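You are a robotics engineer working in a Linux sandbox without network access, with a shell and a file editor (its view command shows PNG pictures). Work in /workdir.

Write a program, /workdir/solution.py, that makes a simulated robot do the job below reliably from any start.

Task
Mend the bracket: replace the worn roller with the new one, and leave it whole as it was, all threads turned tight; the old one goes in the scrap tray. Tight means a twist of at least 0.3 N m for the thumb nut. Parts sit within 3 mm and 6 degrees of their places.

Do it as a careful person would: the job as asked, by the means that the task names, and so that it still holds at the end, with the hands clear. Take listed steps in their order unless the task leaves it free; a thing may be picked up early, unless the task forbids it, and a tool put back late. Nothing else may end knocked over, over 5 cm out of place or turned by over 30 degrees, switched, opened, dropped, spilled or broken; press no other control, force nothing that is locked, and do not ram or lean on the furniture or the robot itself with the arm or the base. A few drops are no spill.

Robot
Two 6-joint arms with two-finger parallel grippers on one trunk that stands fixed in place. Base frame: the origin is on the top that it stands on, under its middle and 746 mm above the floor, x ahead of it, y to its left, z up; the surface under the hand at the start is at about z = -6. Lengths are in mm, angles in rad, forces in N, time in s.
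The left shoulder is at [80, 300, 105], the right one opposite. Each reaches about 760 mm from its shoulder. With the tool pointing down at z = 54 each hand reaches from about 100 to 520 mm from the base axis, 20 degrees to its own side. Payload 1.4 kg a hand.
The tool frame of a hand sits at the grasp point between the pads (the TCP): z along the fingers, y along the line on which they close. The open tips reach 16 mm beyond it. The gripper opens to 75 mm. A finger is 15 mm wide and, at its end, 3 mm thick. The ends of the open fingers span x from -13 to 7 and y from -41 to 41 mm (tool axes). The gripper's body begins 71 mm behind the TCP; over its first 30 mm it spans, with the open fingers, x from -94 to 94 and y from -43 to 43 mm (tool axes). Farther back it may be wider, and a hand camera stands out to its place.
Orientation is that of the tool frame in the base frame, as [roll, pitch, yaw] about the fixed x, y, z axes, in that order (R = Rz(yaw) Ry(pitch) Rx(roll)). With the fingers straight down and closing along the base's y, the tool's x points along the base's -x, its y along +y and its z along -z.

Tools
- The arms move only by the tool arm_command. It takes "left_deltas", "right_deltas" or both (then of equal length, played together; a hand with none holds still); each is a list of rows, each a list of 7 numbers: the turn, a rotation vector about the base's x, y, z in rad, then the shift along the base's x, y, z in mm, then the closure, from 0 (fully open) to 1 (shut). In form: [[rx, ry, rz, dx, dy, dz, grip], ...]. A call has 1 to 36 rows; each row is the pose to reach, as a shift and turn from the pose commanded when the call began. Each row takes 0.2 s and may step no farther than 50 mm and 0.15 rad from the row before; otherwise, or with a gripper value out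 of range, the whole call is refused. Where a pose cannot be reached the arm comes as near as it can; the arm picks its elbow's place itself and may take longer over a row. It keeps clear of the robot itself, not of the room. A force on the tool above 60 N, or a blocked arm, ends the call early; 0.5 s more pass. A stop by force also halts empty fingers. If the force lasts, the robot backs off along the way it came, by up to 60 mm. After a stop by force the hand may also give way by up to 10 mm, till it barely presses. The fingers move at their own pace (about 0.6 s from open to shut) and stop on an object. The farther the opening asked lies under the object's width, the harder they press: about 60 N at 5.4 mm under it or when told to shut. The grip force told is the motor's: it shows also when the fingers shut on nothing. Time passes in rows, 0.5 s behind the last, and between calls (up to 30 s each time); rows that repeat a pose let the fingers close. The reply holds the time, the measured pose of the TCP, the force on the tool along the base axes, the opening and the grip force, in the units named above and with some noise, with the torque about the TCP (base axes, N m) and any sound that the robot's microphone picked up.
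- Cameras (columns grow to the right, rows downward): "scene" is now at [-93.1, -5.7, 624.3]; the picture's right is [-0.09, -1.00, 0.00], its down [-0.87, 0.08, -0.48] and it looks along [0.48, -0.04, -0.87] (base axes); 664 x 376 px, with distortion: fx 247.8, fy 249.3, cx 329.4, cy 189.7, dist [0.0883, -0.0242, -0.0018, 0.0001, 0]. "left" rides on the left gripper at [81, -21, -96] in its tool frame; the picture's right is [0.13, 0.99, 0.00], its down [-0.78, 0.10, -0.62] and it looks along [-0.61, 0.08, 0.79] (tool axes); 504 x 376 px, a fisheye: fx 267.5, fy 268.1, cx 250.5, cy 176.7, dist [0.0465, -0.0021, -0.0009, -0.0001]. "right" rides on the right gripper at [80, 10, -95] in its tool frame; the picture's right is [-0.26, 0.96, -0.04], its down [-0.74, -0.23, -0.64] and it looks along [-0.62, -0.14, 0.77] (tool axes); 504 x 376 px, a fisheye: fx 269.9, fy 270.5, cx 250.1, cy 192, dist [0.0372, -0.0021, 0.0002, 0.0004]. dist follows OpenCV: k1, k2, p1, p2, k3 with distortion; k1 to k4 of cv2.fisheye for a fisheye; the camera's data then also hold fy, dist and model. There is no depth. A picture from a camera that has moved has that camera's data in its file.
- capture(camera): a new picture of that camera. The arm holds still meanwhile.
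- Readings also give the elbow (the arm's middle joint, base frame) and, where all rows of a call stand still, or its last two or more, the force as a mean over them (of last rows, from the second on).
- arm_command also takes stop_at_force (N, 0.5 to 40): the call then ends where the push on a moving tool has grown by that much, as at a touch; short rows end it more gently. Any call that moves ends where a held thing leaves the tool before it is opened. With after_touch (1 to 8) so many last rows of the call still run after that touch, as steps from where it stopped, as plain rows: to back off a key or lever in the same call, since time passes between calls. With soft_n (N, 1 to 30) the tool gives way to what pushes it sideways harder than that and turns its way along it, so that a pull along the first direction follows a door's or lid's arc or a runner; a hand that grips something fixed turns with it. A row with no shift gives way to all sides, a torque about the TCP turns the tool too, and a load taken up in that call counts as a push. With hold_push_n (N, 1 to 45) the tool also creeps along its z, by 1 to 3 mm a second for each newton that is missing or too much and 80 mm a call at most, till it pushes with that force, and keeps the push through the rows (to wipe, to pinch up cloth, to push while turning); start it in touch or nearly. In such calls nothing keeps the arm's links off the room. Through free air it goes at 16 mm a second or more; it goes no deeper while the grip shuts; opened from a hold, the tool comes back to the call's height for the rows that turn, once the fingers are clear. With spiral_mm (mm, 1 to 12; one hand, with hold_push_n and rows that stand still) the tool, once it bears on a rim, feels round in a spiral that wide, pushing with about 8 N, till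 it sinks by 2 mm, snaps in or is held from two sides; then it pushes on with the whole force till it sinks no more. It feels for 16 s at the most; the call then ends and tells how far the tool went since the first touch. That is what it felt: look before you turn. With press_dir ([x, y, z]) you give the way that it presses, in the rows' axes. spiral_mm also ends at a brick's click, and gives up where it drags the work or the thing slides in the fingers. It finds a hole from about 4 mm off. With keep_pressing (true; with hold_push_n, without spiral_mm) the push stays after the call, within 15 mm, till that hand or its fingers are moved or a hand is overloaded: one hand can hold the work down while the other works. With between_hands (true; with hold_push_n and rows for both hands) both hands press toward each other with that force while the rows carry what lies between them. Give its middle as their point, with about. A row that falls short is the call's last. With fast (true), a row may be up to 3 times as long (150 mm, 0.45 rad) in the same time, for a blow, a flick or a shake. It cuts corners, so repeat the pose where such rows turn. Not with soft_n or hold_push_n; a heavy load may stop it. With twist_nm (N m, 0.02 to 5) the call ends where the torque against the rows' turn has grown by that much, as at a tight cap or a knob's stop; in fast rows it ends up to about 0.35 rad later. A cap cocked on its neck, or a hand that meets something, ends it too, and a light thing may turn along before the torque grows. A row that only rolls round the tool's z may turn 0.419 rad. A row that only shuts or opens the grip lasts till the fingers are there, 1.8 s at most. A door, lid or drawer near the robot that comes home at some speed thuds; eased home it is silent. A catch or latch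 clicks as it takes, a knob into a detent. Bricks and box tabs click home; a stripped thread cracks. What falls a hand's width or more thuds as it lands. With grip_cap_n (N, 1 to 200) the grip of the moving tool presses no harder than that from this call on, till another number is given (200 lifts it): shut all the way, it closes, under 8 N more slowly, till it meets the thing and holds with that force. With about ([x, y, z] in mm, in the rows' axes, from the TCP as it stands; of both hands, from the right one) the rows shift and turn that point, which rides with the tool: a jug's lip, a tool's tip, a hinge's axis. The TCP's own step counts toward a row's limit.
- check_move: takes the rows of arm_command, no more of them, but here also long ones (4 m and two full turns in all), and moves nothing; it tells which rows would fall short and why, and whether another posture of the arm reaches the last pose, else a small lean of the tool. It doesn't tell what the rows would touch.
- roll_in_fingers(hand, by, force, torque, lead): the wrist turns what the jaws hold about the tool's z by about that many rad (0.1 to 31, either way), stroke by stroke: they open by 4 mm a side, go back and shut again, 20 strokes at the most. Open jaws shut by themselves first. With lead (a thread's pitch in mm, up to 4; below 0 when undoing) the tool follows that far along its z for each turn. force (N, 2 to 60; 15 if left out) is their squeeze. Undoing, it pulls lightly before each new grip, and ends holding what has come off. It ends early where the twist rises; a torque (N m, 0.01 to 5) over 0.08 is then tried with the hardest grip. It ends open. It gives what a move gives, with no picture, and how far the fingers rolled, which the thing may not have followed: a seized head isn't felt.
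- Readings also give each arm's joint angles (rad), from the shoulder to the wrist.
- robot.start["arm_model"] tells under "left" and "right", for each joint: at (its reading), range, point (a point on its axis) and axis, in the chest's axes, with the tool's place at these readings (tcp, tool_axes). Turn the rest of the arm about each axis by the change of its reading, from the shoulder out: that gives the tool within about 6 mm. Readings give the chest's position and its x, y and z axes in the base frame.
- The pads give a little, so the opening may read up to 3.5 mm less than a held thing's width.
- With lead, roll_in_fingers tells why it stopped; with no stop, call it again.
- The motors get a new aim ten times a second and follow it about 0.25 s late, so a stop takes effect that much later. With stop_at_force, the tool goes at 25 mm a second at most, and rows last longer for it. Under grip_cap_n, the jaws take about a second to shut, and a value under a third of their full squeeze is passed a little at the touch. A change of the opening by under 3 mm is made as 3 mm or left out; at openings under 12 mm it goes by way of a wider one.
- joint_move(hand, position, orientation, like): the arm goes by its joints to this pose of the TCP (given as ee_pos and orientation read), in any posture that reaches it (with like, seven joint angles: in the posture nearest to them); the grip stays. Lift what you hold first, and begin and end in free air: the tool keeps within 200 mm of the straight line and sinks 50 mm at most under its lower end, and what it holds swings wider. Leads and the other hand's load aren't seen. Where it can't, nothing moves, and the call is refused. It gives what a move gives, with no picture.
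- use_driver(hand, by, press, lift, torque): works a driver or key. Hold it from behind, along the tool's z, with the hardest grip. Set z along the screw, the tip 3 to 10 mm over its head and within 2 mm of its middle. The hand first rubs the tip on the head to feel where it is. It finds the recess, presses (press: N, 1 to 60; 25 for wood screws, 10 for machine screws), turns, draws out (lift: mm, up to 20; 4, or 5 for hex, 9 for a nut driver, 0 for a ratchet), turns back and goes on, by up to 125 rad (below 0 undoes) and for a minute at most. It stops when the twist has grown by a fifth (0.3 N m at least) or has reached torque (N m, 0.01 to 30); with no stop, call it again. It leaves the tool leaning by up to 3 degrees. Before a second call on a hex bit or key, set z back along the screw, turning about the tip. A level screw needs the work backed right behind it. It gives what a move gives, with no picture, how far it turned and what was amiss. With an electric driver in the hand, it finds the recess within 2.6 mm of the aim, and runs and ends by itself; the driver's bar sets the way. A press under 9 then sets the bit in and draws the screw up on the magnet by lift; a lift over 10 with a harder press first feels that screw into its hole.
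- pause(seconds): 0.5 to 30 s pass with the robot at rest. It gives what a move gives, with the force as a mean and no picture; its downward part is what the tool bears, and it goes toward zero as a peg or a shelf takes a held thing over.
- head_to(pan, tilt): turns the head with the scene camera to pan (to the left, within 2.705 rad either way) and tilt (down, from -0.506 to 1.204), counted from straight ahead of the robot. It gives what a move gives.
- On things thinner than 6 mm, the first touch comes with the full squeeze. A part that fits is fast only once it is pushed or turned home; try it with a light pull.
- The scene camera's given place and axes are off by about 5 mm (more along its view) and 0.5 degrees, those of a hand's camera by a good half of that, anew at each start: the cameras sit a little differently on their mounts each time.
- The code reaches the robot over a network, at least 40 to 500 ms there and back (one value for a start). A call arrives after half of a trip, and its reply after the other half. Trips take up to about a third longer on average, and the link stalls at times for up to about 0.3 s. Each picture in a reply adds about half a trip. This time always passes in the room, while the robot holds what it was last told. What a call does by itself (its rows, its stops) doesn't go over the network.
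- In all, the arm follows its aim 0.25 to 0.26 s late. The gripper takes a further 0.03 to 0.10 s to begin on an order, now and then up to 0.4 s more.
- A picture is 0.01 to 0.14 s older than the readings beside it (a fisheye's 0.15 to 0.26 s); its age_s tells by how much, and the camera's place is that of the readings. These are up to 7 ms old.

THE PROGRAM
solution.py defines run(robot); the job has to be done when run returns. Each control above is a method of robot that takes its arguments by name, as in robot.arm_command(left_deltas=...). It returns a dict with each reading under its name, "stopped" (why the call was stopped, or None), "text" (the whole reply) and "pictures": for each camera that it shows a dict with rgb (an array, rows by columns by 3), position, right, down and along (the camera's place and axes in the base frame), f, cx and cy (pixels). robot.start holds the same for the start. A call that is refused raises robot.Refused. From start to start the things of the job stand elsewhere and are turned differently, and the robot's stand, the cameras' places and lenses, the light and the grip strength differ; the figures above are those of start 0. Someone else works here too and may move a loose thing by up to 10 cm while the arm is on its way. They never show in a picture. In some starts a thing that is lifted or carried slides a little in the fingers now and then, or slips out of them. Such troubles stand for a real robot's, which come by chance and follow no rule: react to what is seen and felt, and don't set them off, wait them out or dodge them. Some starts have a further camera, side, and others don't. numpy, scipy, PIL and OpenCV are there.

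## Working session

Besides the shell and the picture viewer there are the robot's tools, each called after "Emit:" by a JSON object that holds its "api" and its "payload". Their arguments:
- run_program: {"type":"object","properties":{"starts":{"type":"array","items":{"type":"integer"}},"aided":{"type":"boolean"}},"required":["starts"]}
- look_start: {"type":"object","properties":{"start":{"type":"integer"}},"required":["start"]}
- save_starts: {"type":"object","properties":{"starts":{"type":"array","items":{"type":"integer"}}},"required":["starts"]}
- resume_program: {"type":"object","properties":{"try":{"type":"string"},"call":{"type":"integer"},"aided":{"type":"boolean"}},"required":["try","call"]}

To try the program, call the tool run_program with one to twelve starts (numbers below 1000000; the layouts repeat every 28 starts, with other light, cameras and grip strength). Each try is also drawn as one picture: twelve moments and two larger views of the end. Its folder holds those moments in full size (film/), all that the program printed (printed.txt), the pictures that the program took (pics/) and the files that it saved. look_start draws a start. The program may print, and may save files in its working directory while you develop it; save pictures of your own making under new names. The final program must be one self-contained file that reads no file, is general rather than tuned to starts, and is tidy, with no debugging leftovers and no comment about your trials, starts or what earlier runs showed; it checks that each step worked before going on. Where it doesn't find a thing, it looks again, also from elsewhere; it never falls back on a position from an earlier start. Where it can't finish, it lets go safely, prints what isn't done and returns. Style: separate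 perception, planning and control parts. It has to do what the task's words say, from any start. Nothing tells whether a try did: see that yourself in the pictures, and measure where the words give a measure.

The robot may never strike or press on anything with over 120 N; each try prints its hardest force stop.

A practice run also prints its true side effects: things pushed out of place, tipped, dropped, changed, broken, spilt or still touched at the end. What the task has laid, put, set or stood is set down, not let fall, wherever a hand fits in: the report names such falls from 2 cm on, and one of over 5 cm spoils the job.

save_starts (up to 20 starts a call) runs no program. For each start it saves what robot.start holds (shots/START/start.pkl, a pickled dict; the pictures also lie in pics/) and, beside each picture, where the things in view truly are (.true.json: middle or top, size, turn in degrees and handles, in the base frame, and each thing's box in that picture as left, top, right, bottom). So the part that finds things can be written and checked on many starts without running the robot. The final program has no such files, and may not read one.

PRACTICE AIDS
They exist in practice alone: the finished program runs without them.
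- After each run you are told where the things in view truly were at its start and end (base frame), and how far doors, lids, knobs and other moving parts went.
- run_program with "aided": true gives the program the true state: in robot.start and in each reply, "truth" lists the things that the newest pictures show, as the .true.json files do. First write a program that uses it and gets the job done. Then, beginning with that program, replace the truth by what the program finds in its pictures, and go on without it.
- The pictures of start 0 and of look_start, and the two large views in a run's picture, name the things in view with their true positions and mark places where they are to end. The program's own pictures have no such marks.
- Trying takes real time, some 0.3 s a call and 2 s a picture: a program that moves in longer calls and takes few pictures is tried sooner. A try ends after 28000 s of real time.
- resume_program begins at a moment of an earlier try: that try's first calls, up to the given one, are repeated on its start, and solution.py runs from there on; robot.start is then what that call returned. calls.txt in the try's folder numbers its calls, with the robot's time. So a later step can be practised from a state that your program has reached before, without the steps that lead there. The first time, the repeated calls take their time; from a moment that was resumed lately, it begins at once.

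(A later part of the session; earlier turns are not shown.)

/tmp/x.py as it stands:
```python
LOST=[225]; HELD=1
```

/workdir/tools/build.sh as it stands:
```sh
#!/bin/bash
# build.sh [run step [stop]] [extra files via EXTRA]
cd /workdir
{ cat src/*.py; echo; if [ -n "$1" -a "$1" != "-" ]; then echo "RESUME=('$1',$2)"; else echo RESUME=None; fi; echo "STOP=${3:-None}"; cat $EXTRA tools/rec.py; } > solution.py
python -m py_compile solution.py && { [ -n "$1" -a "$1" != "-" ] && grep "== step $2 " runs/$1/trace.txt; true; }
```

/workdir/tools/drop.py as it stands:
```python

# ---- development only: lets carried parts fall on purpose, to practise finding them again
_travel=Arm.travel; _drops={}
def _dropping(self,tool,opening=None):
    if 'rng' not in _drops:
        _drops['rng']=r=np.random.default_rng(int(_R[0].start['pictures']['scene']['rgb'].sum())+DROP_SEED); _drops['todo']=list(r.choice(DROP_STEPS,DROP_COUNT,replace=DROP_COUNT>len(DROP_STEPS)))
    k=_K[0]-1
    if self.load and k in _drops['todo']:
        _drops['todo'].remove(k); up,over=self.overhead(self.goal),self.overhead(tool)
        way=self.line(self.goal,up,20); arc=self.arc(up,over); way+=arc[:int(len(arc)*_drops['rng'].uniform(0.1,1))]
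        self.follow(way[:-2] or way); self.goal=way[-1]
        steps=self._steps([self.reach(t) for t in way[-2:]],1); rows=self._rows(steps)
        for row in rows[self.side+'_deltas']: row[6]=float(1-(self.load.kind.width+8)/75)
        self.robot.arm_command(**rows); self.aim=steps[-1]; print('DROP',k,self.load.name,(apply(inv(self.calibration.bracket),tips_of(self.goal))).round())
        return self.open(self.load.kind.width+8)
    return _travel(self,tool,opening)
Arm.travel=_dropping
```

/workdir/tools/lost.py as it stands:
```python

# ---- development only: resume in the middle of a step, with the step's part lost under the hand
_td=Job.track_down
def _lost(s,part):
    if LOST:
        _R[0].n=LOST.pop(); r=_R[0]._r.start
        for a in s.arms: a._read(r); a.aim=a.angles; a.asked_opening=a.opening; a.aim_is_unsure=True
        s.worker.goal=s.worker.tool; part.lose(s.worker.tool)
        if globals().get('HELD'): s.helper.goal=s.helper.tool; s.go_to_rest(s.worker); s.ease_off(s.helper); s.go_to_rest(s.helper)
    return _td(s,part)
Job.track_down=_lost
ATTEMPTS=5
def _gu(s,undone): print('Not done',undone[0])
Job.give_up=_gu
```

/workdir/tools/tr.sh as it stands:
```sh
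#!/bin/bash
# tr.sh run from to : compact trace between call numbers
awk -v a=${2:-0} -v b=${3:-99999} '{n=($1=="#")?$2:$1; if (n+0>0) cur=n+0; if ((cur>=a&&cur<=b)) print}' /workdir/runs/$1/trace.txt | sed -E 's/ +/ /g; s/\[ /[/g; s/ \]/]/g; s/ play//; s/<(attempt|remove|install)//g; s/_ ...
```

```bash
cd /workdir; W=150 tools/tr.sh 046_start255 225 330 | grep -v ' match ' | cut -c1-140 | head -70; echo "LOST=[243]" > /tmp/x.py; EXTRA="/tmp/x.py tools/lost.py" tools/build.sh 043_start252 1 2
```

```text
 230 [travel<go_to_rest<_lost] r tips [79.5 -33.8 153.2] F [0.1, 0.4, -0.1] Tz 0.02 g 0.1 o 40.9
 231 [travel<go_to_rest<_lost] r tips [-3.2 -157.9 187.9] F [0.1, -0.8, 0.3] Tz -0.01 g 0.1 o 75.1
 232 [ease_off<_lost] l tips [-138.1 -55.1 18.7] F [-0.2, -0.4, 17.9] Tz -0.02 g 0.1 o 13.6
 237 [travel<go_to_rest<_lost] l tips [-177.5 -27. 75.6] F [-0.8, 2.4, -1.0] Tz 0.03 g 0.0 o 13.6
 238 [travel<go_to_rest<_lost] l tips [-381.5 340.3 187.] F [0.3, -0.2, 0.2] Tz -0.01 g 0.1 o 74.5
 239 [travel<hover<look_at_post] r tips [95.7 -1.8 136.6] F [-1.5, 0.1, -0.4] Tz 0.02 g 0.1 o 75.1
 242 [travel<look_from<look_at] r tips [64.2 -49.6 145.1] F [0.6, 0.5, 0.8] Tz -0.04 g 0.0 o 75.1
 243 spot thumb nut True [355.7 -293.1 5.1]
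 245 [travel<look_from<look_at] r tips [68.6 -90.9 145.4] F [0.9, 1.0, 0.1] Tz 0.0 g 0.1 o 75.1
 246 spot thumb nut True [272.1 -315.4 -1.]
 247 [travel<go_to_rest<make_way] r tips [-2.1 -157.3 188.2] F [0.5, 0.3, -0.5] Tz -0.02 g 0.1 o 75.1
While trying to take off the thumb nut: the thumb nut is out of reach
 248 [travel<hover<look_at_post] r tips [95.8 -0.3 136.3] F [-1.2, 0.1, -0.3] Tz 0.0 g 0.0 o 75.1
 251 [travel<look_from<look_at] r tips [63.4 -97.7 145.5] F [0.2, 0.2, 0.1] Tz 0.0 g 0.0 o 75.1
 252 spot thumb nut True [355.6 -293.7 5.2]
 254 [travel<close_in_on<pick_up] r tips [86. -76.2 86.8] F [0.5, -1.0, 0.3] Tz 0.0 g 0.1 o 75.1
 255 spot thumb nut True [354.5 -292.2 5.6]
 256 [move<close_in_on<pick_up] r tips [85.4 -75.4 40.3] F [0.9, -0.6, -0.2] Tz 0.07 g 0.1 o 53.9
 257 spot thumb nut True [352.9 -292.9 4.4]
 258 [move<close_in_on<pick_up] r tips [83.5 -79.1 36.7] F [1.5, 0.9, 0.8] Tz -0.07 g 0.0 o 42.0
 259 [move<close_in_on<pick_up] r tips [83.8 -77.2 13.7] F [-0.9, -0.5, 1.3] Tz -0.01 g 0.1 o 42.0
 260 [shut<grip<pick_up] r tips [83.7 -77.4 13.2] F [1.8, -1.2, 1.3] Tz 0.01 g 16.4 o 27.0
 261 [move<pick_up<pick_up_somehow] r tips [81.9 -78.1 32.] F [2.5, -1.8, 0.1] Tz 0.0 g 16.6 o 27.0 part [77. -86.9 23.4]
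 263 [travel<lay_aside<fetch] r tips [81.3 -117.6 146.1] F [0.6, 0.0, -0.8] Tz -0.03 g 16.1 o 27.0 part [72.9 -107.8 148.9]
 265 [move<set_down<lay_aside] r tips [81.2 -117.7 30.3] F [0.1, -0.4, -0.6] Tz 0.02 g 16.2 o 27.0 part [72.9 -107.8 33.1]
 266 gauge True r tips [81.3 -118.1 30.7] F [0.1, -0.4, -0.6] Tz 0.02 g 16.2 o 27.0 part [74.8 -110.3 29.7]
 267 [move<set_down<lay_aside] r tips [79.5 -116.5 21.8] F [0.6, 0.3, -0.1] Tz 0.01 g 16.0 o 27.0 part [72.9 -108.8 20.5]
 268 [move<set_down<lay_aside] r tips [80.4 -115.5 14.5] F [0.9, 0.0, 2.8] Tz 0.05 g 16.2 o 27.0 part [73.8 -107.9 13.2]
 269 [move<set_down<lay_aside] r tips [80.4 -115.9 14.5] F [-0.9, -0.9, 1.1] Tz -0.04 g 15.9 o 27.0 part [73.8 -108.2 13.2]
 270 [open<let_go<release] r tips [80.3 -116. 14.6] F [0.8, -0.6, -0.3] Tz 0.02 g 0.1 o 41.2
 271 [move<set_down<lay_aside] r tips [79.4 -115.9 58.6] F [1.3, -0.8, -0.7] Tz 0.03 g 0.1 o 41.2
 272 spot thumb nut True [335.1 -306.5 12.5]
 274 [move<travel<close_in_on] r tips [79. -116.8 132.3] F [0.0, -0.4, -0.8] Tz -0.03 g 0.0 o 41.2
 275 [travel<close_in_on<pick_up] r tips [80.1 -117.7 85.2] F [-0.9, 0.5, 0.9] Tz -0.01 g 0.1 o 75.1
 276 spot thumb nut True [334.9 -306.5 12.8]
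 277 [move<close_in_on<pick_up] r tips [79.2 -117.8 36.1] F [0.0, 0.8, 0.2] Tz -0.02 g 0.0 o 55.7
 278 spot thumb nut True [335.2 -306.8 13.1]
 279 [move<close_in_on<pick_up] r tips [80.2 -117.8 36.6] F [-0.2, 0.7, 0.0] Tz -0.04 g 0.1 o 43.5
 280 [move<close_in_on<pick_up] r tips [80.1 -117.6 14.3] F [-0.9, -0.2, 3.2] Tz -0.13 g 0.0 o 43.2
 281 [settle<grip<pick_up] r tips [80.5 -117. 14.8] F [-0.8, -0.2, 3.3] Tz -0.12 g 0.0 o 43.2
 282 [settle<grip<pick_up] r tips [80.6 -117.4 15.] F [-1.8, 0.2, 5.0] Tz -0.15 g 0.0 o 43.5
 283 [settle<grip<pick_up] r tips [81.1 -117.7 14.7] F [1.0, -0.6, 7.7] Tz 0.16 g 0.1 o 43.2
 284 [shut<grip<pick_up] r tips [80.6 -116.2 14.4] F [-1.6, 0.7, 6.5] Tz -0.13 g 15.8 o 27.0
 285 [move<pick_up<pick_up_somehow] r tips [79.1 -117.9 24.6] F [0.5, -0.4, -0.2] Tz 0.01 g 16.0 o 27.0 part [72.5 -109.7 23.9]
 287 [travel<lay_aside<fetch] r tips [72.6 -107.1 143.9] F [-1.2, 1.2, -2.1] Tz -0.02 g 16.4 o 27.0 part [73.1 -108. 133.4]
 289 [move<set_down<lay_aside] r tips [73.6 -106. 30.1] F [0.0, 0.3, -0.5] Tz 0.04 g 16.3 o 27.0 part [74.2 -106.9 19.6]
 290 gauge True r tips [73. -106.4 29.3] F [0.0, 0.3, -0.5] Tz 0.04 g 16.3 o 27.0 part [70.7 -100.7 14.3]
 291 [move<set_down<lay_aside] r tips [75.6 -114.1 21.3] F [-2.1, 1.3, 0.5] Tz -0.05 g 15.9 o 27.0 part [73. -108. 6.6]
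 292 [move<set_down<lay_aside] r tips [76.9 -113.4 12.9] F [0.7, -1.1, 2.3] Tz 0.01 g 16.1 o 27.0 part [74.3 -107.2 -1.8]
 293 [move<set_down<lay_aside] r tips [76. -113.1 12.6] F [-1.7, 0.1, 4.0] Tz 0.0 g 16.1 o 27.0 part [73.4 -106.9 -2.1]
 294 [move<set_down<lay_aside] r tips [75.5 -112.8 12.8] F [-2.2, 0.9, 2.4] Tz -0.03 g 15.9 o 27.0 part [72.9 -106.5 -1.9]
 295 [open<let_go<release] r tips [75.6 -113.1 11.] F [-1.0, -0.5, 0.9] Tz 0.01 g 0.1 o 40.9
 296 [move<set_down<lay_aside] r tips [74. -113.4 53.7] F [0.1, 0.9, 0.1] Tz -0.01 g 0.0 o 40.9
 297 spot thumb nut True [335.4 -313.7 1.4]
 299 [move<travel<close_in_on] r tips [74.7 -113.6 130.6] F [-0.6, 0.6, -1.5] Tz 0.01 g 0.0 o 40.9
 300 [travel<close_in_on<pick_up] r tips [77.6 -114.4 83.4] F [0.1, 0.4, -0.1] Tz 0.01 g 0.1 o 75.1
 301 spot thumb nut True [335.4 -313.7 0.7]
 302 [move<close_in_on<pick_up] r tips [77.8 -114.5 28.2] F [0.7, -0.4, 0.0] Tz 0.01 g 0.0 o 60.0
 303 spot thumb nut True [336.2 -313.9 -0.]
 304 [move<close_in_on<pick_up] r tips [77.4 -113.9 27.5] F [0.0, 0.0, 0.3] Tz 0.01 g 0.1 o 42.0
 305 [move<close_in_on<pick_up] r tips [77.8 -113.9 9.3] F [0.6, 0.0, -0.1] Tz 0.0 g 0.1 o 42.0
 306 [shut<grip<pick_up] r tips [76.8 -113.6 8.] F [0.5, -0.7, 0.2] Tz 0.01 g 16.5 o 27.0
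 307 [move<pick_up<fetch] r tips [77.5 -114.7 27.2] F [-2.5, 0.9, -0.8] Tz 0.01 g 16.3 o 27.0 part [78.2 -114.2 19.1]
 309 [travel<lay_aside] r tips [71.3 -107.6 140.7] F [-2.8, -0.4, -1.1] Tz -0.02 g 16.2 o 27.0 part [72.1 -107.3 132.6]
 311 [move<set_down<lay_aside] r tips [72.1 -108. 25.8] F [2.4, 0.0, 0.1] Tz 0.02 g 16.5 o 27.0 part [73. -107.7 17.8]
 312 gauge True r tips [72. -108.1 25.7] F [2.4, 0.0, 0.1] Tz 0.02 g 16.5 o 27.0 part [72.9 -107.9 17.2]
 313 [move<set_down<lay_aside] r tips [71.3 -107.2 14.5] F [1.6, 0.5, -0.5] Tz -0.02 g 16.2 o 27.0 part [72.1 -107. 6.]
 314 [move<set_down<lay_aside] r tips [72.1 -107.3 7.4] F [0.3, -0.1, 2.3] Tz 0.0 g 16.1 o 27.0 part [73. -107.1 -1.1]
 315 [move<set_down<lay_aside] r tips [72.1 -107.5 7.7] F [1.9, -1.1, 1.8] Tz -0.02 g 15.9 o 27.0 part [73. -107.3 -0.8]
 316 [open<let_go<release] r tips [72.4 -107.5 7.5] F [-0.3, 0.5, 0.0] Tz 0.01 g 0.0 o 41.2
== step 1 take off the thumb nut call 141 t 271.9 size 0.9495 bracket [ 296.74 -126.59  -73.32]
```

Emit:
{"api": "resume_program", "payload": {"try": "043_start252", "call": 243}}

```text
start 252: the program ran to its end; ended at 592 s after 83 calls; force stops 0; side effects: none; picture: runs/047_start252/film.png
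truly, at the start (base frame, mm): bracket plate middle [299.0, -125.0, 46.0], turned -73.0 degrees; new roller middle [335.0, -348.0, 5.0], turned 165.0 degrees; roller middle [325.0, -212.0, 28.0], turned -73.0 degrees; axle brace middle [299.0, -125.0, 68.0], turned -73.0 degrees; idler arm middle [285.0, -78.0, 85.0], turned -73.0 degrees; damping bush middle [273.0, -39.0, 81.0], turned -73.0 degrees; damping bush middle [325.0, -212.0, 81.0], turned -73.0 degrees; retaining ring middle [273.0, -39.0, 44.0], turned -73.0 degrees; retaining ring middle [325.0, -212.0, 44.0], turned -73.0 degrees; thumb nut middle [273.0, -39.0, 95.0], turned 109.0 degrees; thumb nut middle [325.0, -212.0, 95.0], turned -145.0 degrees; worn roller middle [273.0, -39.0, 28.0], turned -73.0 degrees; scrap top [465.0, 181.0, -2.0], turned -81.0 degrees; scrap tray middle [465.0, 181.0, 7.0], turned -81.0 degrees; leaflet middle [590.0, -337.0, 127.0], turned -95.0 degrees
truly, at the end (base frame, mm): bracket plate middle [299.0, -126.0, 46.0], turned -73.0 degrees; new roller middle [335.0, -348.0, 5.0], turned 165.0 degrees; roller middle [326.0, -211.0, 28.0], turned -73.0 degrees; axle brace middle [299.0, -125.0, 68.0], turned -73.0 degrees; idler arm middle [285.0, -78.0, 85.0], turned -73.0 degrees; damping bush middle [273.0, -39.0, 81.0], turned -73.0 degrees; damping bush middle [326.0, -212.0, 81.0], turned -73.0 degrees; retaining ring middle [273.0, -39.0, 44.0], turned -73.0 degrees; retaining ring middle [326.0, -212.0, 44.0], turned -73.0 degrees; thumb nut middle [267.0, -318.0, 3.0], turned -28.0 degrees; thumb nut middle [243.0, -366.0, 3.0], turned 7.0 degrees; worn roller middle [273.0, -39.0, 28.0], turned -73.0 degrees; scrap top [465.0, 181.0, -2.0], turned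 -81.0 degrees; scrap tray middle [465.0, 181.0, 7.0], turned -81.0 degrees; leaflet middle [590.0, -337.0, 127.0], turned -95.0 degrees

['== step 1 take off the thumb nut call 141 t 0 size 0.9495 br']
real 108 cpu 16
```

```bash
cd /workdir; sed -i 's/uniform(0.1,1)/uniform(*globals().get("DROP_SPAN",(0.1,1)))/' tools/drop.py; echo 'DROP_SEED=7; DROP_STEPS=[0,1,2]; DROP_COUNT=3; DROP_SPAN=(0.0,0.5)' > /tmp/x.py; EXTRA="/tmp/x.py tools/drop.py" tools/build.sh - 0 3; grep -n 'STOP=\|RESUME=' solution.py; rm -rf /tmp/src_048; cp -r src /tmp/src_048
```

```text
2461:RESUME=None
2462:STOP=3
```

Emit:
{"api": "run_program", "payload": {"starts": [260,261,262,263,264,265,266,267,268,269]}}

```text
start 260: the program ran to its end; ended at 853 s after 473 calls; force stops 0; side effects: none; picture: runs/048_start260/film.png
truly, at the start (base frame, mm): bracket plate middle [389.0, -139.0, 45.0], turned -93.0 degrees; new roller middle [463.0, -453.0, 5.0], turned 162.0 degrees; roller middle [384.0, -227.0, 27.0], turned -93.0 degrees; axle brace middle [389.0, -139.0, 67.0], turned -93.0 degrees; idler arm middle [391.0, -90.0, 83.0], turned -93.0 degrees; damping bush middle [393.0, -50.0, 79.0], turned -93.0 degrees; damping bush middle [384.0, -227.0, 79.0], turned -93.0 degrees; retaining ring middle [393.0, -50.0, 43.0], turned -93.0 degrees; retaining ring middle [384.0, -227.0, 43.0], turned -93.0 degrees; thumb nut middle [393.0, -50.0, 94.0], turned 0.0 degrees; thumb nut middle [384.0, -227.0, 94.0], turned -146.0 degrees; worn roller middle [393.0, -50.0, 27.0], turned -93.0 degrees; scrap top [502.0, 270.0, -2.0], turned -79.0 degrees; scrap tray middle [502.0, 270.0, 9.0], turned -79.0 degrees; leaflet middle [642.0, -49.0, 127.0], turned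 -99.0 degrees; drum belt box middle [677.0, -576.0, 24.0], turned -122.0 degrees
truly, at the end (base frame, mm): bracket plate middle [389.0, -139.0, 45.0], turned -93.0 degrees; new roller middle [463.0, -453.0, 5.0], turned 162.0 degrees; roller middle [385.0, -227.0, 27.0], turned -93.0 degrees; nylon spacer middle [393.0, -50.0, 52.0], turned -93.0 degrees; nylon spacer middle [385.0, -227.0, 52.0], turned -93.0 degrees; axle brace middle [389.0, -139.0, 67.0], turned -93.0 degrees; idler arm middle [391.0, -90.0, 83.0], turned -93.0 degrees; damping bush middle [285.0, -307.0, -2.0], turned 82.0 degrees; damping bush middle [385.0, -227.0, 79.0], turned -93.0 degrees; retaining ring middle [393.0, -50.0, 43.0], turned -93.0 degrees; retaining ring middle [385.0, -227.0, 43.0], turned -93.0 degrees; thumb nut middle [332.0, -319.0, 3.0], turned -112.0 degrees; thumb nut middle [357.0, -366.0, 3.0], turned -163.0 degrees; worn roller middle [393.0, -50.0, 27.0], turned -93.0 degrees; scrap top [502.0, 270.0, -2.0], turned -79.0 degrees; scrap tray middle [502.0, 270.0, 9.0], turned -79.0 degrees
DROP 0 thumb nut [-57. -37. 166.]
While trying to take off the thumb nut: the thumb nut slipped out of the fingers
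While trying to take off the thumb nut: something is in the right hand's way
DROP 1 thumb nut [115. -30. 150.]
While trying to take off the thumb nut: the thumb nut slipped out of the fingers
DROP 2 bush [-88.   0. 134.]
While trying to take off the bush: the bush slipped out of the fingers
While trying to take off the bush: the bush slipped out of the fingers
['== step 2 take off the bush call 397 t 752.5 size 0.9276 bra']
real 1359 cpu 82

start 261: the program ran to its end; ended at 829 s after 526 calls; force stops 0; side effects: none; picture: runs/048_start261/film.png
truly, at the start (base frame, mm): bracket plate middle [383.0, -80.0, 54.0], turned -80.0 degrees; new roller middle [352.0, -424.0, 12.0], turned -140.0 degrees; roller middle [399.0, -174.0, 36.0], turned -80.0 degrees; nylon spacer middle [399.0, -174.0, 62.0], turned -80.0 degrees; axle brace middle [383.0, -80.0, 78.0], turned -80.0 degrees; idler arm middle [375.0, -29.0, 96.0], turned -80.0 degrees; damping bush middle [368.0, 13.0, 91.0], turned -80.0 degrees; damping bush middle [399.0, -174.0, 91.0], turned -80.0 degrees; retaining ring middle [368.0, 13.0, 52.0], turned -80.0 degrees; retaining ring middle [399.0, -174.0, 52.0], turned -80.0 degrees; thumb nut middle [368.0, 13.0, 106.0], turned -80.0 degrees; thumb nut middle [399.0, -174.0, 106.0], turned -80.0 degrees; worn roller middle [368.0, 13.0, 36.0], turned -80.0 degrees; scrap top [494.0, 228.0, 4.0], turned -70.0 degrees; scrap tray middle [494.0, 228.0, 14.0], turned -70.0 degrees; leaflet middle [709.0, -84.0, 137.0], turned -75.0 degrees
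truly, at the end (base frame, mm): bracket plate middle [384.0, -80.0, 54.0], turned -80.0 degrees; new roller middle [352.0, -424.0, 12.0], turned -140.0 degrees; roller middle [400.0, -174.0, 36.0], turned -78.0 degrees; nylon spacer middle [367.0, 13.0, 62.0], turned -80.0 degrees; nylon spacer middle [401.0, -173.0, 62.0], turned -78.0 degrees; axle brace middle [384.0, -80.0, 78.0], turned -80.0 degrees; idler arm middle [375.0, -29.0, 96.0], turned -80.0 degrees; damping bush middle [258.0, -320.0, 4.0], turned -114.0 degrees; damping bush middle [401.0, -173.0, 91.0], turned -80.0 degrees; retaining ring middle [367.0, 13.0, 52.0], turned -80.0 degrees; retaining ring middle [400.0, -174.0, 52.0], turned -78.0 degrees; thumb nut middle [354.0, -283.0, 10.0], turned 110.0 degrees; thumb nut middle [308.0, -307.0, 10.0], turned 117.0 degrees; worn roller middle [367.0, 13.0, 36.0], turned -80.0 degrees; scrap top [494.0, 228.0, 4.0], turned -70.0 degrees; scrap tray middle [494.0, 228.0, 14.0], turned -70.0 degrees
DROP 0 thumb nut [-80. -20. 141.]
While trying to take off the thumb nut: the thumb nut slipped out of the fingers
While trying to take off the thumb nut: the thumb nut is out of reach
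DROP 1 thumb nut [131. -37. 150.]
While trying to take off the thumb nut: the thumb nut slipped out of the fingers
While trying to take off the thumb nut: something is in the right hand's way
DROP 2 bush [-80. -20. 135.]
While trying to take off the bush: the bush slipped out of the fingers
['== step 2 take off the bush call 481 t 774.9 size 0.9966 bra']
real 1569 cpu 82

start 262: the program ran to its end; ended at 841 s after 433 calls; force stops 0; side effects: none; picture: runs/048_start262/film.png
truly, at the start (base frame, mm): bracket plate middle [427.0, -210.0, 50.0], turned -76.0 degrees; new roller middle [251.0, -198.0, 10.0], turned 155.0 degrees; roller middle [447.0, -296.0, 33.0], turned -76.0 degrees; nylon spacer middle [406.0, -125.0, 57.0], turned -76.0 degrees; nylon spacer middle [447.0, -296.0, 57.0], turned -76.0 degrees; axle brace middle [427.0, -210.0, 72.0], turned -76.0 degrees; idler arm middle [416.0, -164.0, 88.0], turned -76.0 degrees; damping bush middle [406.0, -125.0, 84.0], turned -76.0 degrees; damping bush middle [447.0, -296.0, 84.0], turned -76.0 degrees; retaining ring middle [406.0, -125.0, 48.0], turned -76.0 degrees; retaining ring middle [447.0, -296.0, 48.0], turned -76.0 degrees; thumb nut middle [406.0, -125.0, 99.0], turned 20.0 degrees; thumb nut middle [447.0, -296.0, 98.0], turned -76.0 degrees; worn roller middle [406.0, -125.0, 33.0], turned -76.0 degrees; scrap top [459.0, 283.0, 3.0], turned -108.0 degrees; scrap tray middle [459.0, 283.0, 13.0], turned -108.0 degrees
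truly, at the end (base frame, mm): bracket plate middle [427.0, -211.0, 50.0], turned -76.0 degrees; new roller middle [251.0, -198.0, 10.0], turned 155.0 degrees; roller middle [448.0, -296.0, 33.0], turned -76.0 degrees; nylon spacer middle [406.0, -125.0, 57.0], turned -76.0 degrees; nylon spacer middle [448.0, -296.0, 57.0], turned -76.0 degrees; axle brace middle [427.0, -211.0, 72.0], turned -76.0 degrees; idler arm middle [415.0, -165.0, 88.0], turned -80.0 degrees; damping bush middle [298.0, -304.0, 3.0], turned 136.0 degrees; damping bush middle [448.0, -296.0, 84.0], turned -78.0 degrees; retaining ring middle [406.0, -125.0, 48.0], turned -76.0 degrees; retaining ring middle [448.0, -296.0, 48.0], turned -76.0 degrees; thumb nut middle [347.0, -292.0, 8.0], turned 23.0 degrees; thumb nut middle [344.0, -353.0, 8.0], turned 15.0 degrees; worn roller middle [406.0, -125.0, 33.0], turned -76.0 degrees; scrap top [459.0, 283.0, 3.0], turned -108.0 degrees; scrap tray middle [459.0, 283.0, 13.0], turned -108.0 degrees
DROP 0 thumb nut [-65. -98. 138.]
While trying to take off the thumb nut: the thumb nut slipped out of the fingers
DROP 1 thumb nut [ 81. -30. 145.]
While trying to take off the thumb nut: the thumb nut slipped out of the fingers
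While trying to take off the thumb nut: something is in the right hand's way
DROP 2 bush [-54. -99. 134.]
While trying to take off the bush: the bush slipped out of the fingers
['== step 2 take off the bush call 381 t 764.0 size 0.9243 bra']
real 1549 cpu 68

start 263: the program ran to its end; ended at 793 s after 468 calls; force stops 0; side effects: none; picture: runs/048_start263/film.png
truly, at the start (base frame, mm): bracket plate middle [381.0, -95.0, 50.0], turned -69.0 degrees; new roller middle [253.0, -230.0, 9.0], turned -78.0 degrees; roller middle [414.0, -181.0, 32.0], turned -69.0 degrees; nylon spacer middle [414.0, -181.0, 58.0], turned -69.0 degrees; axle brace middle [381.0, -95.0, 73.0], turned -69.0 degrees; idler arm middle [362.0, -48.0, 90.0], turned -69.0 degrees; damping bush middle [347.0, -9.0, 86.0], turned -69.0 degrees; damping bush middle [414.0, -181.0, 86.0], turned -69.0 degrees; retaining ring middle [347.0, -9.0, 48.0], turned -69.0 degrees; retaining ring middle [414.0, -181.0, 48.0], turned -69.0 degrees; thumb nut middle [347.0, -9.0, 100.0], turned 91.0 degrees; thumb nut middle [414.0, -181.0, 100.0], turned -69.0 degrees; worn roller middle [347.0, -9.0, 32.0], turned -69.0 degrees; scrap top [413.0, 247.0, 1.0], turned -89.0 degrees; scrap tray middle [413.0, 247.0, 11.0], turned -89.0 degrees; leaflet middle [688.0, -18.0, 128.0], turned -79.0 degrees
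truly, at the end (base frame, mm): bracket plate middle [382.0, -95.0, 50.0], turned -68.0 degrees; new roller middle [253.0, -230.0, 9.0], turned -78.0 degrees; roller middle [416.0, -181.0, 32.0], turned -68.0 degrees; nylon spacer middle [348.0, -10.0, 58.0], turned -68.0 degrees; nylon spacer middle [416.0, -181.0, 58.0], turned -68.0 degrees; axle brace middle [382.0, -95.0, 73.0], turned -68.0 degrees; idler arm middle [364.0, -49.0, 90.0], turned -68.0 degrees; damping bush middle [289.0, -309.0, 2.0], turned -102.0 degrees; damping bush middle [416.0, -181.0, 86.0], turned -68.0 degrees; retaining ring middle [348.0, -10.0, 48.0], turned -68.0 degrees; retaining ring middle [416.0, -181.0, 48.0], turned -68.0 degrees; thumb nut middle [337.0, -283.0, 7.0], turned 84.0 degrees; thumb nut middle [358.0, -334.0, 7.0], turned 52.0 degrees; worn roller middle [348.0, -10.0, 32.0], turned -68.0 degrees; scrap top [413.0, 247.0, 1.0], turned -89.0 degrees; scrap tray middle [413.0, 247.0, 11.0], turned -89.0 degrees
While trying to take off the thumb nut: the hands would be in each other's way
DROP 0 thumb nut [-74. -43. 139.]
While trying to take off the thumb nut: the thumb nut slipped out of the fingers
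DROP 1 thumb nut [125. -75. 155.]
While trying to take off the thumb nut: the thumb nut slipped out of the fingers
DROP 2 bush [-83. -22. 134.]
While trying to take off the bush: the bush slipped out of the fingers
['== step 2 take off the bush call 420 t 731.4 size 0.9707 bra']
real 1508 cpu 66

start 264: the program ran to its end; ended at 832 s after 432 calls; force stops 0; side effects: none; picture: runs/048_start264/film.png
truly, at the start (base frame, mm): bracket plate middle [330.0, -195.0, 47.0], turned -71.0 degrees; new roller middle [348.0, -445.0, 6.0], turned -167.0 degrees; roller middle [359.0, -281.0, 29.0], turned -71.0 degrees; axle brace middle [330.0, -195.0, 70.0], turned -71.0 degrees; idler arm middle [314.0, -147.0, 87.0], turned -71.0 degrees; damping bush middle [359.0, -281.0, 83.0], turned -71.0 degrees; retaining ring middle [300.0, -108.0, 45.0], turned -71.0 degrees; retaining ring middle [359.0, -281.0, 45.0], turned -71.0 degrees; thumb nut middle [300.0, -108.0, 98.0], turned 15.0 degrees; thumb nut middle [359.0, -281.0, 98.0], turned 167.0 degrees; worn roller middle [300.0, -108.0, 29.0], turned -71.0 degrees; scrap top [476.0, 155.0, -1.0], turned -111.0 degrees; scrap tray middle [476.0, 155.0, 9.0], turned -111.0 degrees; leaflet middle [635.0, -314.0, 127.0], turned -104.0 degrees
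truly, at the end (base frame, mm): bracket plate middle [330.0, -195.0, 47.0], turned -71.0 degrees; new roller middle [348.0, -445.0, 6.0], turned -167.0 degrees; roller middle [359.0, -282.0, 29.0], turned -71.0 degrees; nylon spacer middle [301.0, -108.0, 55.0], turned -71.0 degrees; nylon spacer middle [359.0, -281.0, 55.0], turned -71.0 degrees; axle brace middle [330.0, -195.0, 70.0], turned -71.0 degrees; idler arm middle [314.0, -148.0, 87.0], turned -71.0 degrees; damping bush middle [304.0, -389.0, -1.0], turned -147.0 degrees; damping bush middle [359.0, -281.0, 83.0], turned -71.0 degrees; retaining ring middle [301.0, -108.0, 45.0], turned -71.0 degrees; retaining ring middle [359.0, -282.0, 45.0], turned -71.0 degrees; thumb nut middle [308.0, -188.0, 20.0], turned -112.0 degrees; thumb nut middle [269.0, -340.0, 4.0], turned 96.0 degrees; worn roller middle [301.0, -108.0, 29.0], turned -71.0 degrees; scrap top [476.0, 155.0, -1.0], turned -111.0 degrees; scrap tray middle [476.0, 155.0, 9.0], turned -111.0 degrees
DROP 0 thumb nut [-21. -31. 152.]
While trying to take off the thumb nut: the thumb nut slipped out of the fingers
While trying to take off the thumb nut: the thumb nut is out of reach
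While trying to take off the thumb nut: the thumb nut is out of reach
While trying to take off the thumb nut: the thumb nut is out of reach
DROP 1 thumb nut [ 92.   0. 139.]
While trying to take off the thumb nut: the thumb nut slipped out of the fingers
DROP 2 bush [-92.  -0. 132.]
While trying to take off the bush: the bush slipped out of the fingers
['== step 2 take off the bush call 399 t 789.9 size 0.9645 bra']
real 1457 cpu 131

start 265: the program ran to its end; ended at 1089 s after 603 calls; force stops 0; side effects: none; picture: runs/048_start265/film.png
truly, at the start (base frame, mm): bracket plate middle [365.0, -240.0, 44.0], turned -142.0 degrees; new roller middle [220.0, -209.0, 3.0], turned -16.0 degrees; roller middle [292.0, -297.0, 26.0], turned -142.0 degrees; axle brace middle [365.0, -240.0, 67.0], turned -142.0 degrees; idler arm middle [406.0, -208.0, 85.0], turned -142.0 degrees; damping bush middle [439.0, -183.0, 81.0], turned -142.0 degrees; damping bush middle [292.0, -297.0, 81.0], turned -142.0 degrees; retaining ring middle [439.0, -183.0, 42.0], turned -142.0 degrees; retaining ring middle [292.0, -297.0, 42.0], turned -142.0 degrees; thumb nut middle [439.0, -183.0, 97.0], turned -32.0 degrees; thumb nut middle [292.0, -297.0, 96.0], turned 175.0 degrees; worn roller middle [439.0, -183.0, 26.0], turned -142.0 degrees; scrap top [542.0, 174.0, -5.0], turned -120.0 degrees; scrap tray middle [542.0, 174.0, 4.0], turned -120.0 degrees; leaflet middle [642.0, -228.0, 134.0], turned -105.0 degrees; drum belt box middle [569.0, -694.0, 31.0], turned -75.0 degrees
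truly, at the end (base frame, mm): bracket plate middle [365.0, -240.0, 44.0], turned -142.0 degrees; new roller middle [220.0, -209.0, 3.0], turned -16.0 degrees; roller middle [292.0, -297.0, 26.0], turned -142.0 degrees; nylon spacer middle [292.0, -297.0, 52.0], turned -142.0 degrees; axle brace middle [365.0, -240.0, 67.0], turned -142.0 degrees; idler arm middle [405.0, -208.0, 85.0], turned -142.0 degrees; damping bush middle [409.0, -192.0, 81.0], turned -140.0 degrees; damping bush middle [293.0, -297.0, 81.0], turned -142.0 degrees; retaining ring middle [439.0, -182.0, 42.0], turned -142.0 degrees; retaining ring middle [292.0, -297.0, 42.0], turned -142.0 degrees; thumb nut middle [339.0, -408.0, 1.0], turned -45.0 degrees; thumb nut middle [116.0, -243.0, 5.0], turned 39.0 degrees; worn roller middle [439.0, -182.0, 26.0], turned -142.0 degrees; scrap top [542.0, 174.0, -5.0], turned -120.0 degrees; scrap tray middle [542.0, 174.0, 4.0], turned -120.0 degrees; leaflet middle [646.0, -229.0, 134.0], turned -104.0 degrees
DROP 0 thumb nut [-45. -18. 142.]
While trying to take off the thumb nut: the thumb nut slipped out of the fingers
DROP 1 thumb nut [102.  -7. 152.]
While trying to take off the thumb nut: the thumb nut slipped out of the fingers
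While trying to take off the thumb nut: the thumb nut is out of reach
While trying to take off the thumb nut: the thumb nut is out of reach
While trying to take off the thumb nut: the thumb nut is out of reach
DROP 2 bush [-22. -27. 133.]
While trying to take off the bush: the bush slipped out of the fingers
While trying to take off the bush: the bush can't be found
While trying to take off the bush: the bush can't be found
While trying to take off the bush: the bush can't be found
['== step 2 take off the bush call 330 t 638.1 size 0.9754 bra']
real 1632 cpu 141

start 266: the program ran to its end; ended at 625 s after 365 calls; force stops 0; side effects: none; picture: runs/048_start266/film.png
truly, at the start (base frame, mm): bracket plate middle [419.0, -121.0, 43.0], turned -51.0 degrees; new roller middle [299.0, -294.0, 4.0], turned 73.0 degrees; roller middle [474.0, -190.0, 26.0], turned -51.0 degrees; nylon spacer middle [364.0, -52.0, 51.0], turned -51.0 degrees; nylon spacer middle [474.0, -190.0, 51.0], turned -51.0 degrees; axle brace middle [419.0, -121.0, 65.0], turned -51.0 degrees; idler arm middle [389.0, -84.0, 82.0], turned -51.0 degrees; damping bush middle [364.0, -52.0, 77.0], turned -51.0 degrees; damping bush middle [474.0, -190.0, 78.0], turned -51.0 degrees; retaining ring middle [364.0, -52.0, 41.0], turned -51.0 degrees; retaining ring middle [474.0, -190.0, 41.0], turned -51.0 degrees; thumb nut middle [364.0, -52.0, 91.0], turned -51.0 degrees; thumb nut middle [474.0, -190.0, 93.0], turned 116.0 degrees; worn roller middle [364.0, -52.0, 26.0], turned -51.0 degrees; scrap top [277.0, 208.0, -3.0], turned -72.0 degrees; scrap tray middle [277.0, 208.0, 6.0], turned -72.0 degrees
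truly, at the end (base frame, mm): bracket plate middle [422.0, -121.0, 43.0], turned -50.0 degrees; new roller middle [299.0, -294.0, 4.0], turned 73.0 degrees; roller middle [478.0, -189.0, 26.0], turned -50.0 degrees; nylon spacer middle [366.0, -53.0, 51.0], turned -50.0 degrees; nylon spacer middle [478.0, -189.0, 51.0], turned -51.0 degrees; axle brace middle [422.0, -121.0, 65.0], turned -50.0 degrees; idler arm middle [391.0, -84.0, 82.0], turned -51.0 degrees; damping bush middle [335.0, -193.0, -3.0], turned -149.0 degrees; damping bush middle [478.0, -189.0, 78.0], turned -50.0 degrees; retaining ring middle [366.0, -53.0, 41.0], turned -50.0 degrees; retaining ring middle [478.0, -189.0, 41.0], turned -50.0 degrees; thumb nut middle [361.0, -250.0, 2.0], turned 119.0 degrees; thumb nut middle [348.0, -349.0, 2.0], turned -95.0 degrees; worn roller middle [366.0, -53.0, 26.0], turned -50.0 degrees; scrap top [277.0, 208.0, -3.0], turned -72.0 degrees; scrap tray middle [277.0, 208.0, 6.0], turned -72.0 degrees
DROP 0 thumb nut [ -60. -119.  146.]
While trying to take off the thumb nut: the thumb nut slipped out of the fingers
DROP 1 thumb nut [  76. -100.  155.]
While trying to take off the thumb nut: the thumb nut slipped out of the fingers
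DROP 2 bush [-80.  -7. 135.]
While trying to take off the bush: the bush slipped out of the fingers
['== step 2 take off the bush call 329 t 580.2 size 0.9259 bra']
real 1214 cpu 66

start 267: the program ran to its end; ended at 1016 s after 564 calls; force stops 0; side effects: none; picture: runs/048_start267/film.png
truly, at the start (base frame, mm): bracket plate middle [249.0, -73.0, 46.0], turned -145.0 degrees; new roller middle [323.0, -541.0, 6.0], turned -78.0 degrees; roller middle [175.0, -124.0, 29.0], turned -145.0 degrees; axle brace middle [249.0, -73.0, 69.0], turned -145.0 degrees; idler arm middle [289.0, -45.0, 86.0], turned -145.0 degrees; damping bush middle [322.0, -22.0, 81.0], turned -145.0 degrees; retaining ring middle [322.0, -22.0, 44.0], turned -145.0 degrees; retaining ring middle [175.0, -124.0, 44.0], turned -145.0 degrees; thumb nut middle [322.0, -22.0, 97.0], turned 71.0 degrees; thumb nut middle [175.0, -124.0, 95.0], turned -145.0 degrees; worn roller middle [322.0, -22.0, 29.0], turned -145.0 degrees; scrap top [392.0, 258.0, -1.0], turned -76.0 degrees; scrap tray middle [392.0, 258.0, 9.0], turned -76.0 degrees; leaflet middle [596.0, -214.0, 125.0], turned -83.0 degrees; drum belt box middle [728.0, -522.0, 38.0], turned -48.0 degrees
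truly, at the end (base frame, mm): bracket plate middle [249.0, -73.0, 46.0], turned -145.0 degrees; new roller middle [323.0, -541.0, 6.0], turned -78.0 degrees; roller middle [176.0, -124.0, 29.0], turned -145.0 degrees; nylon spacer middle [322.0, -22.0, 54.0], turned -145.0 degrees; axle brace middle [249.0, -73.0, 69.0], turned -145.0 degrees; idler arm middle [289.0, -45.0, 86.0], turned -145.0 degrees; damping bush middle [295.0, -310.0, -1.0], turned -79.0 degrees; damping bush middle [176.0, -124.0, 81.0], turned -145.0 degrees; retaining ring middle [322.0, -22.0, 44.0], turned -145.0 degrees; retaining ring middle [176.0, -124.0, 44.0], turned -145.0 degrees; thumb nut middle [345.0, -287.0, 5.0], turned -108.0 degrees; thumb nut middle [112.0, -378.0, 9.0], turned -174.0 degrees; worn roller middle [322.0, -22.0, 29.0], turned -145.0 degrees; scrap top [392.0, 258.0, -1.0], turned -76.0 degrees; scrap tray middle [392.0, 258.0, 9.0], turned -76.0 degrees; leaflet middle [596.0, -214.0, 125.0], turned -83.0 degrees
DROP 0 thumb nut [ 15.  57. 147.]
While trying to take off the thumb nut: the thumb nut slipped out of the fingers
While trying to take off the thumb nut: the left arm falls short of its goal
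DROP 1 thumb nut [ 85.  20. 143.]
While trying to take off the thumb nut: the thumb nut slipped out of the fingers
While trying to take off the thumb nut: the thumb nut is out of reach
While trying to take off the thumb nut: the thumb nut is out of reach
While trying to take off the thumb nut: the thumb nut is out of reach
DROP 2 bush [  7.  60. 134.]
While trying to take off the bush: the bush slipped out of the fingers
['== step 2 take off the bush call 522 t 963.6 size 0.9415 bra']
real 1473 cpu 202

start 268: the program ran to its end; ended at 776 s after 438 calls; force stops 0; side effects: none; picture: runs/048_start268/film.png
truly, at the start (base frame, mm): bracket plate middle [333.0, -116.0, 48.0], turned -162.0 degrees; new roller middle [289.0, -514.0, 9.0], turned 162.0 degrees; roller middle [249.0, -142.0, 31.0], turned -162.0 degrees; nylon spacer middle [417.0, -89.0, 55.0], turned -162.0 degrees; nylon spacer middle [249.0, -142.0, 55.0], turned -162.0 degrees; axle brace middle [333.0, -116.0, 70.0], turned -162.0 degrees; idler arm middle [379.0, -101.0, 87.0], turned -162.0 degrees; damping bush middle [417.0, -89.0, 83.0], turned -162.0 degrees; damping bush middle [249.0, -142.0, 83.0], turned -162.0 degrees; retaining ring middle [417.0, -89.0, 46.0], turned -162.0 degrees; retaining ring middle [249.0, -142.0, 46.0], turned -162.0 degrees; thumb nut middle [417.0, -89.0, 96.0], turned -9.0 degrees; thumb nut middle [249.0, -142.0, 98.0], turned 73.0 degrees; worn roller middle [417.0, -89.0, 31.0], turned -162.0 degrees; scrap top [469.0, 156.0, 1.0], turned -101.0 degrees; scrap tray middle [469.0, 156.0, 10.0], turned -101.0 degrees
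truly, at the end (base frame, mm): 
While trying to take off the thumb nut: the hands would be in each other's way
DROP 0 thumb nut [ 44.  47. 143.]
While trying to take off the thumb nut: the thumb nut slipped out of the fingers
DROP 1 thumb nut [ 92.  55. 152.]
While trying to take off the thumb nut: the thumb nut slipped out of the fingers
DROP 2 bush [-75.  21. 133.]
While trying to take off the bush: the bush slipped out of the fingers
['== step 2 take off the bush call 386 t 705.6 size 0.9312 bra']
real 1497 cpu 69

start 269: the program ran to its end; ended at 846 s after 531 calls; force stops 0; side effects: none; picture: runs/048_start269/film.png
truly, at the start (base frame, mm): bracket plate middle [254.0, -55.0, 45.0], turned -28.0 degrees; new roller middle [369.0, -222.0, 5.0], turned 61.0 degrees; roller middle [333.0, -97.0, 28.0], turned -28.0 degrees; nylon spacer middle [333.0, -97.0, 53.0], turned -28.0 degrees; axle brace middle [254.0, -55.0, 68.0], turned -28.0 degrees; idler arm middle [211.0, -33.0, 85.0], turned -28.0 degrees; damping bush middle [333.0, -97.0, 80.0], turned -28.0 degrees; retaining ring middle [333.0, -97.0, 43.0], turned -28.0 degrees; thumb nut middle [175.0, -14.0, 95.0], turned 99.0 degrees; thumb nut middle [333.0, -97.0, 95.0], turned 23.0 degrees; worn roller middle [175.0, -14.0, 28.0], turned -28.0 degrees; scrap top [490.0, 247.0, -2.0], turned -82.0 degrees; scrap tray middle [490.0, 247.0, 7.0], turned -82.0 degrees; leaflet middle [594.0, -79.0, 120.0], turned -94.0 degrees
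truly, at the end (base frame, mm): bracket plate middle [254.0, -55.0, 45.0], turned -28.0 degrees; new roller middle [369.0, -222.0, 5.0], turned 61.0 degrees; roller middle [334.0, -97.0, 28.0], turned -28.0 degrees; nylon spacer middle [175.0, -14.0, 53.0], turned -28.0 degrees; axle brace middle [254.0, -55.0, 68.0], turned -27.0 degrees; idler arm middle [210.0, -33.0, 85.0], turned -30.0 degrees; damping bush middle [176.0, -13.0, 80.0], turned -31.0 degrees; damping bush middle [334.0, -97.0, 80.0], turned -27.0 degrees; retaining ring middle [175.0, -14.0, 43.0], turned -28.0 degrees; retaining ring middle [334.0, -97.0, 43.0], turned -28.0 degrees; thumb nut middle [272.0, -315.0, 3.0], turned 18.0 degrees; thumb nut middle [331.0, -288.0, 3.0], turned 165.0 degrees; worn roller middle [175.0, -14.0, 28.0], turned -32.0 degrees; scrap top [490.0, 247.0, -2.0], turned -82.0 degrees; scrap tray middle [490.0, 247.0, 7.0], turned -82.0 degrees; leaflet middle [594.0, -79.0, 120.0], turned -94.0 degrees
DROP 0 thumb nut [-43. -25. 144.]
While trying to take off the thumb nut: the thumb nut slipped out of the fingers
While trying to take off the thumb nut: the thumb nut slipped out of the fingers
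DROP 2 bush [-89.   0. 132.]
While trying to take off the bush: the bush slipped out of the fingers
While trying to take off the bush: the bush can't be found
While trying to take off the bush: something is in the right hand's way
While trying to take off the bush: the fingers missed the bush
['== step 2 take off the bush call 374 t 579.1 size 0.9399 bra']
real 1322 cpu 122
```

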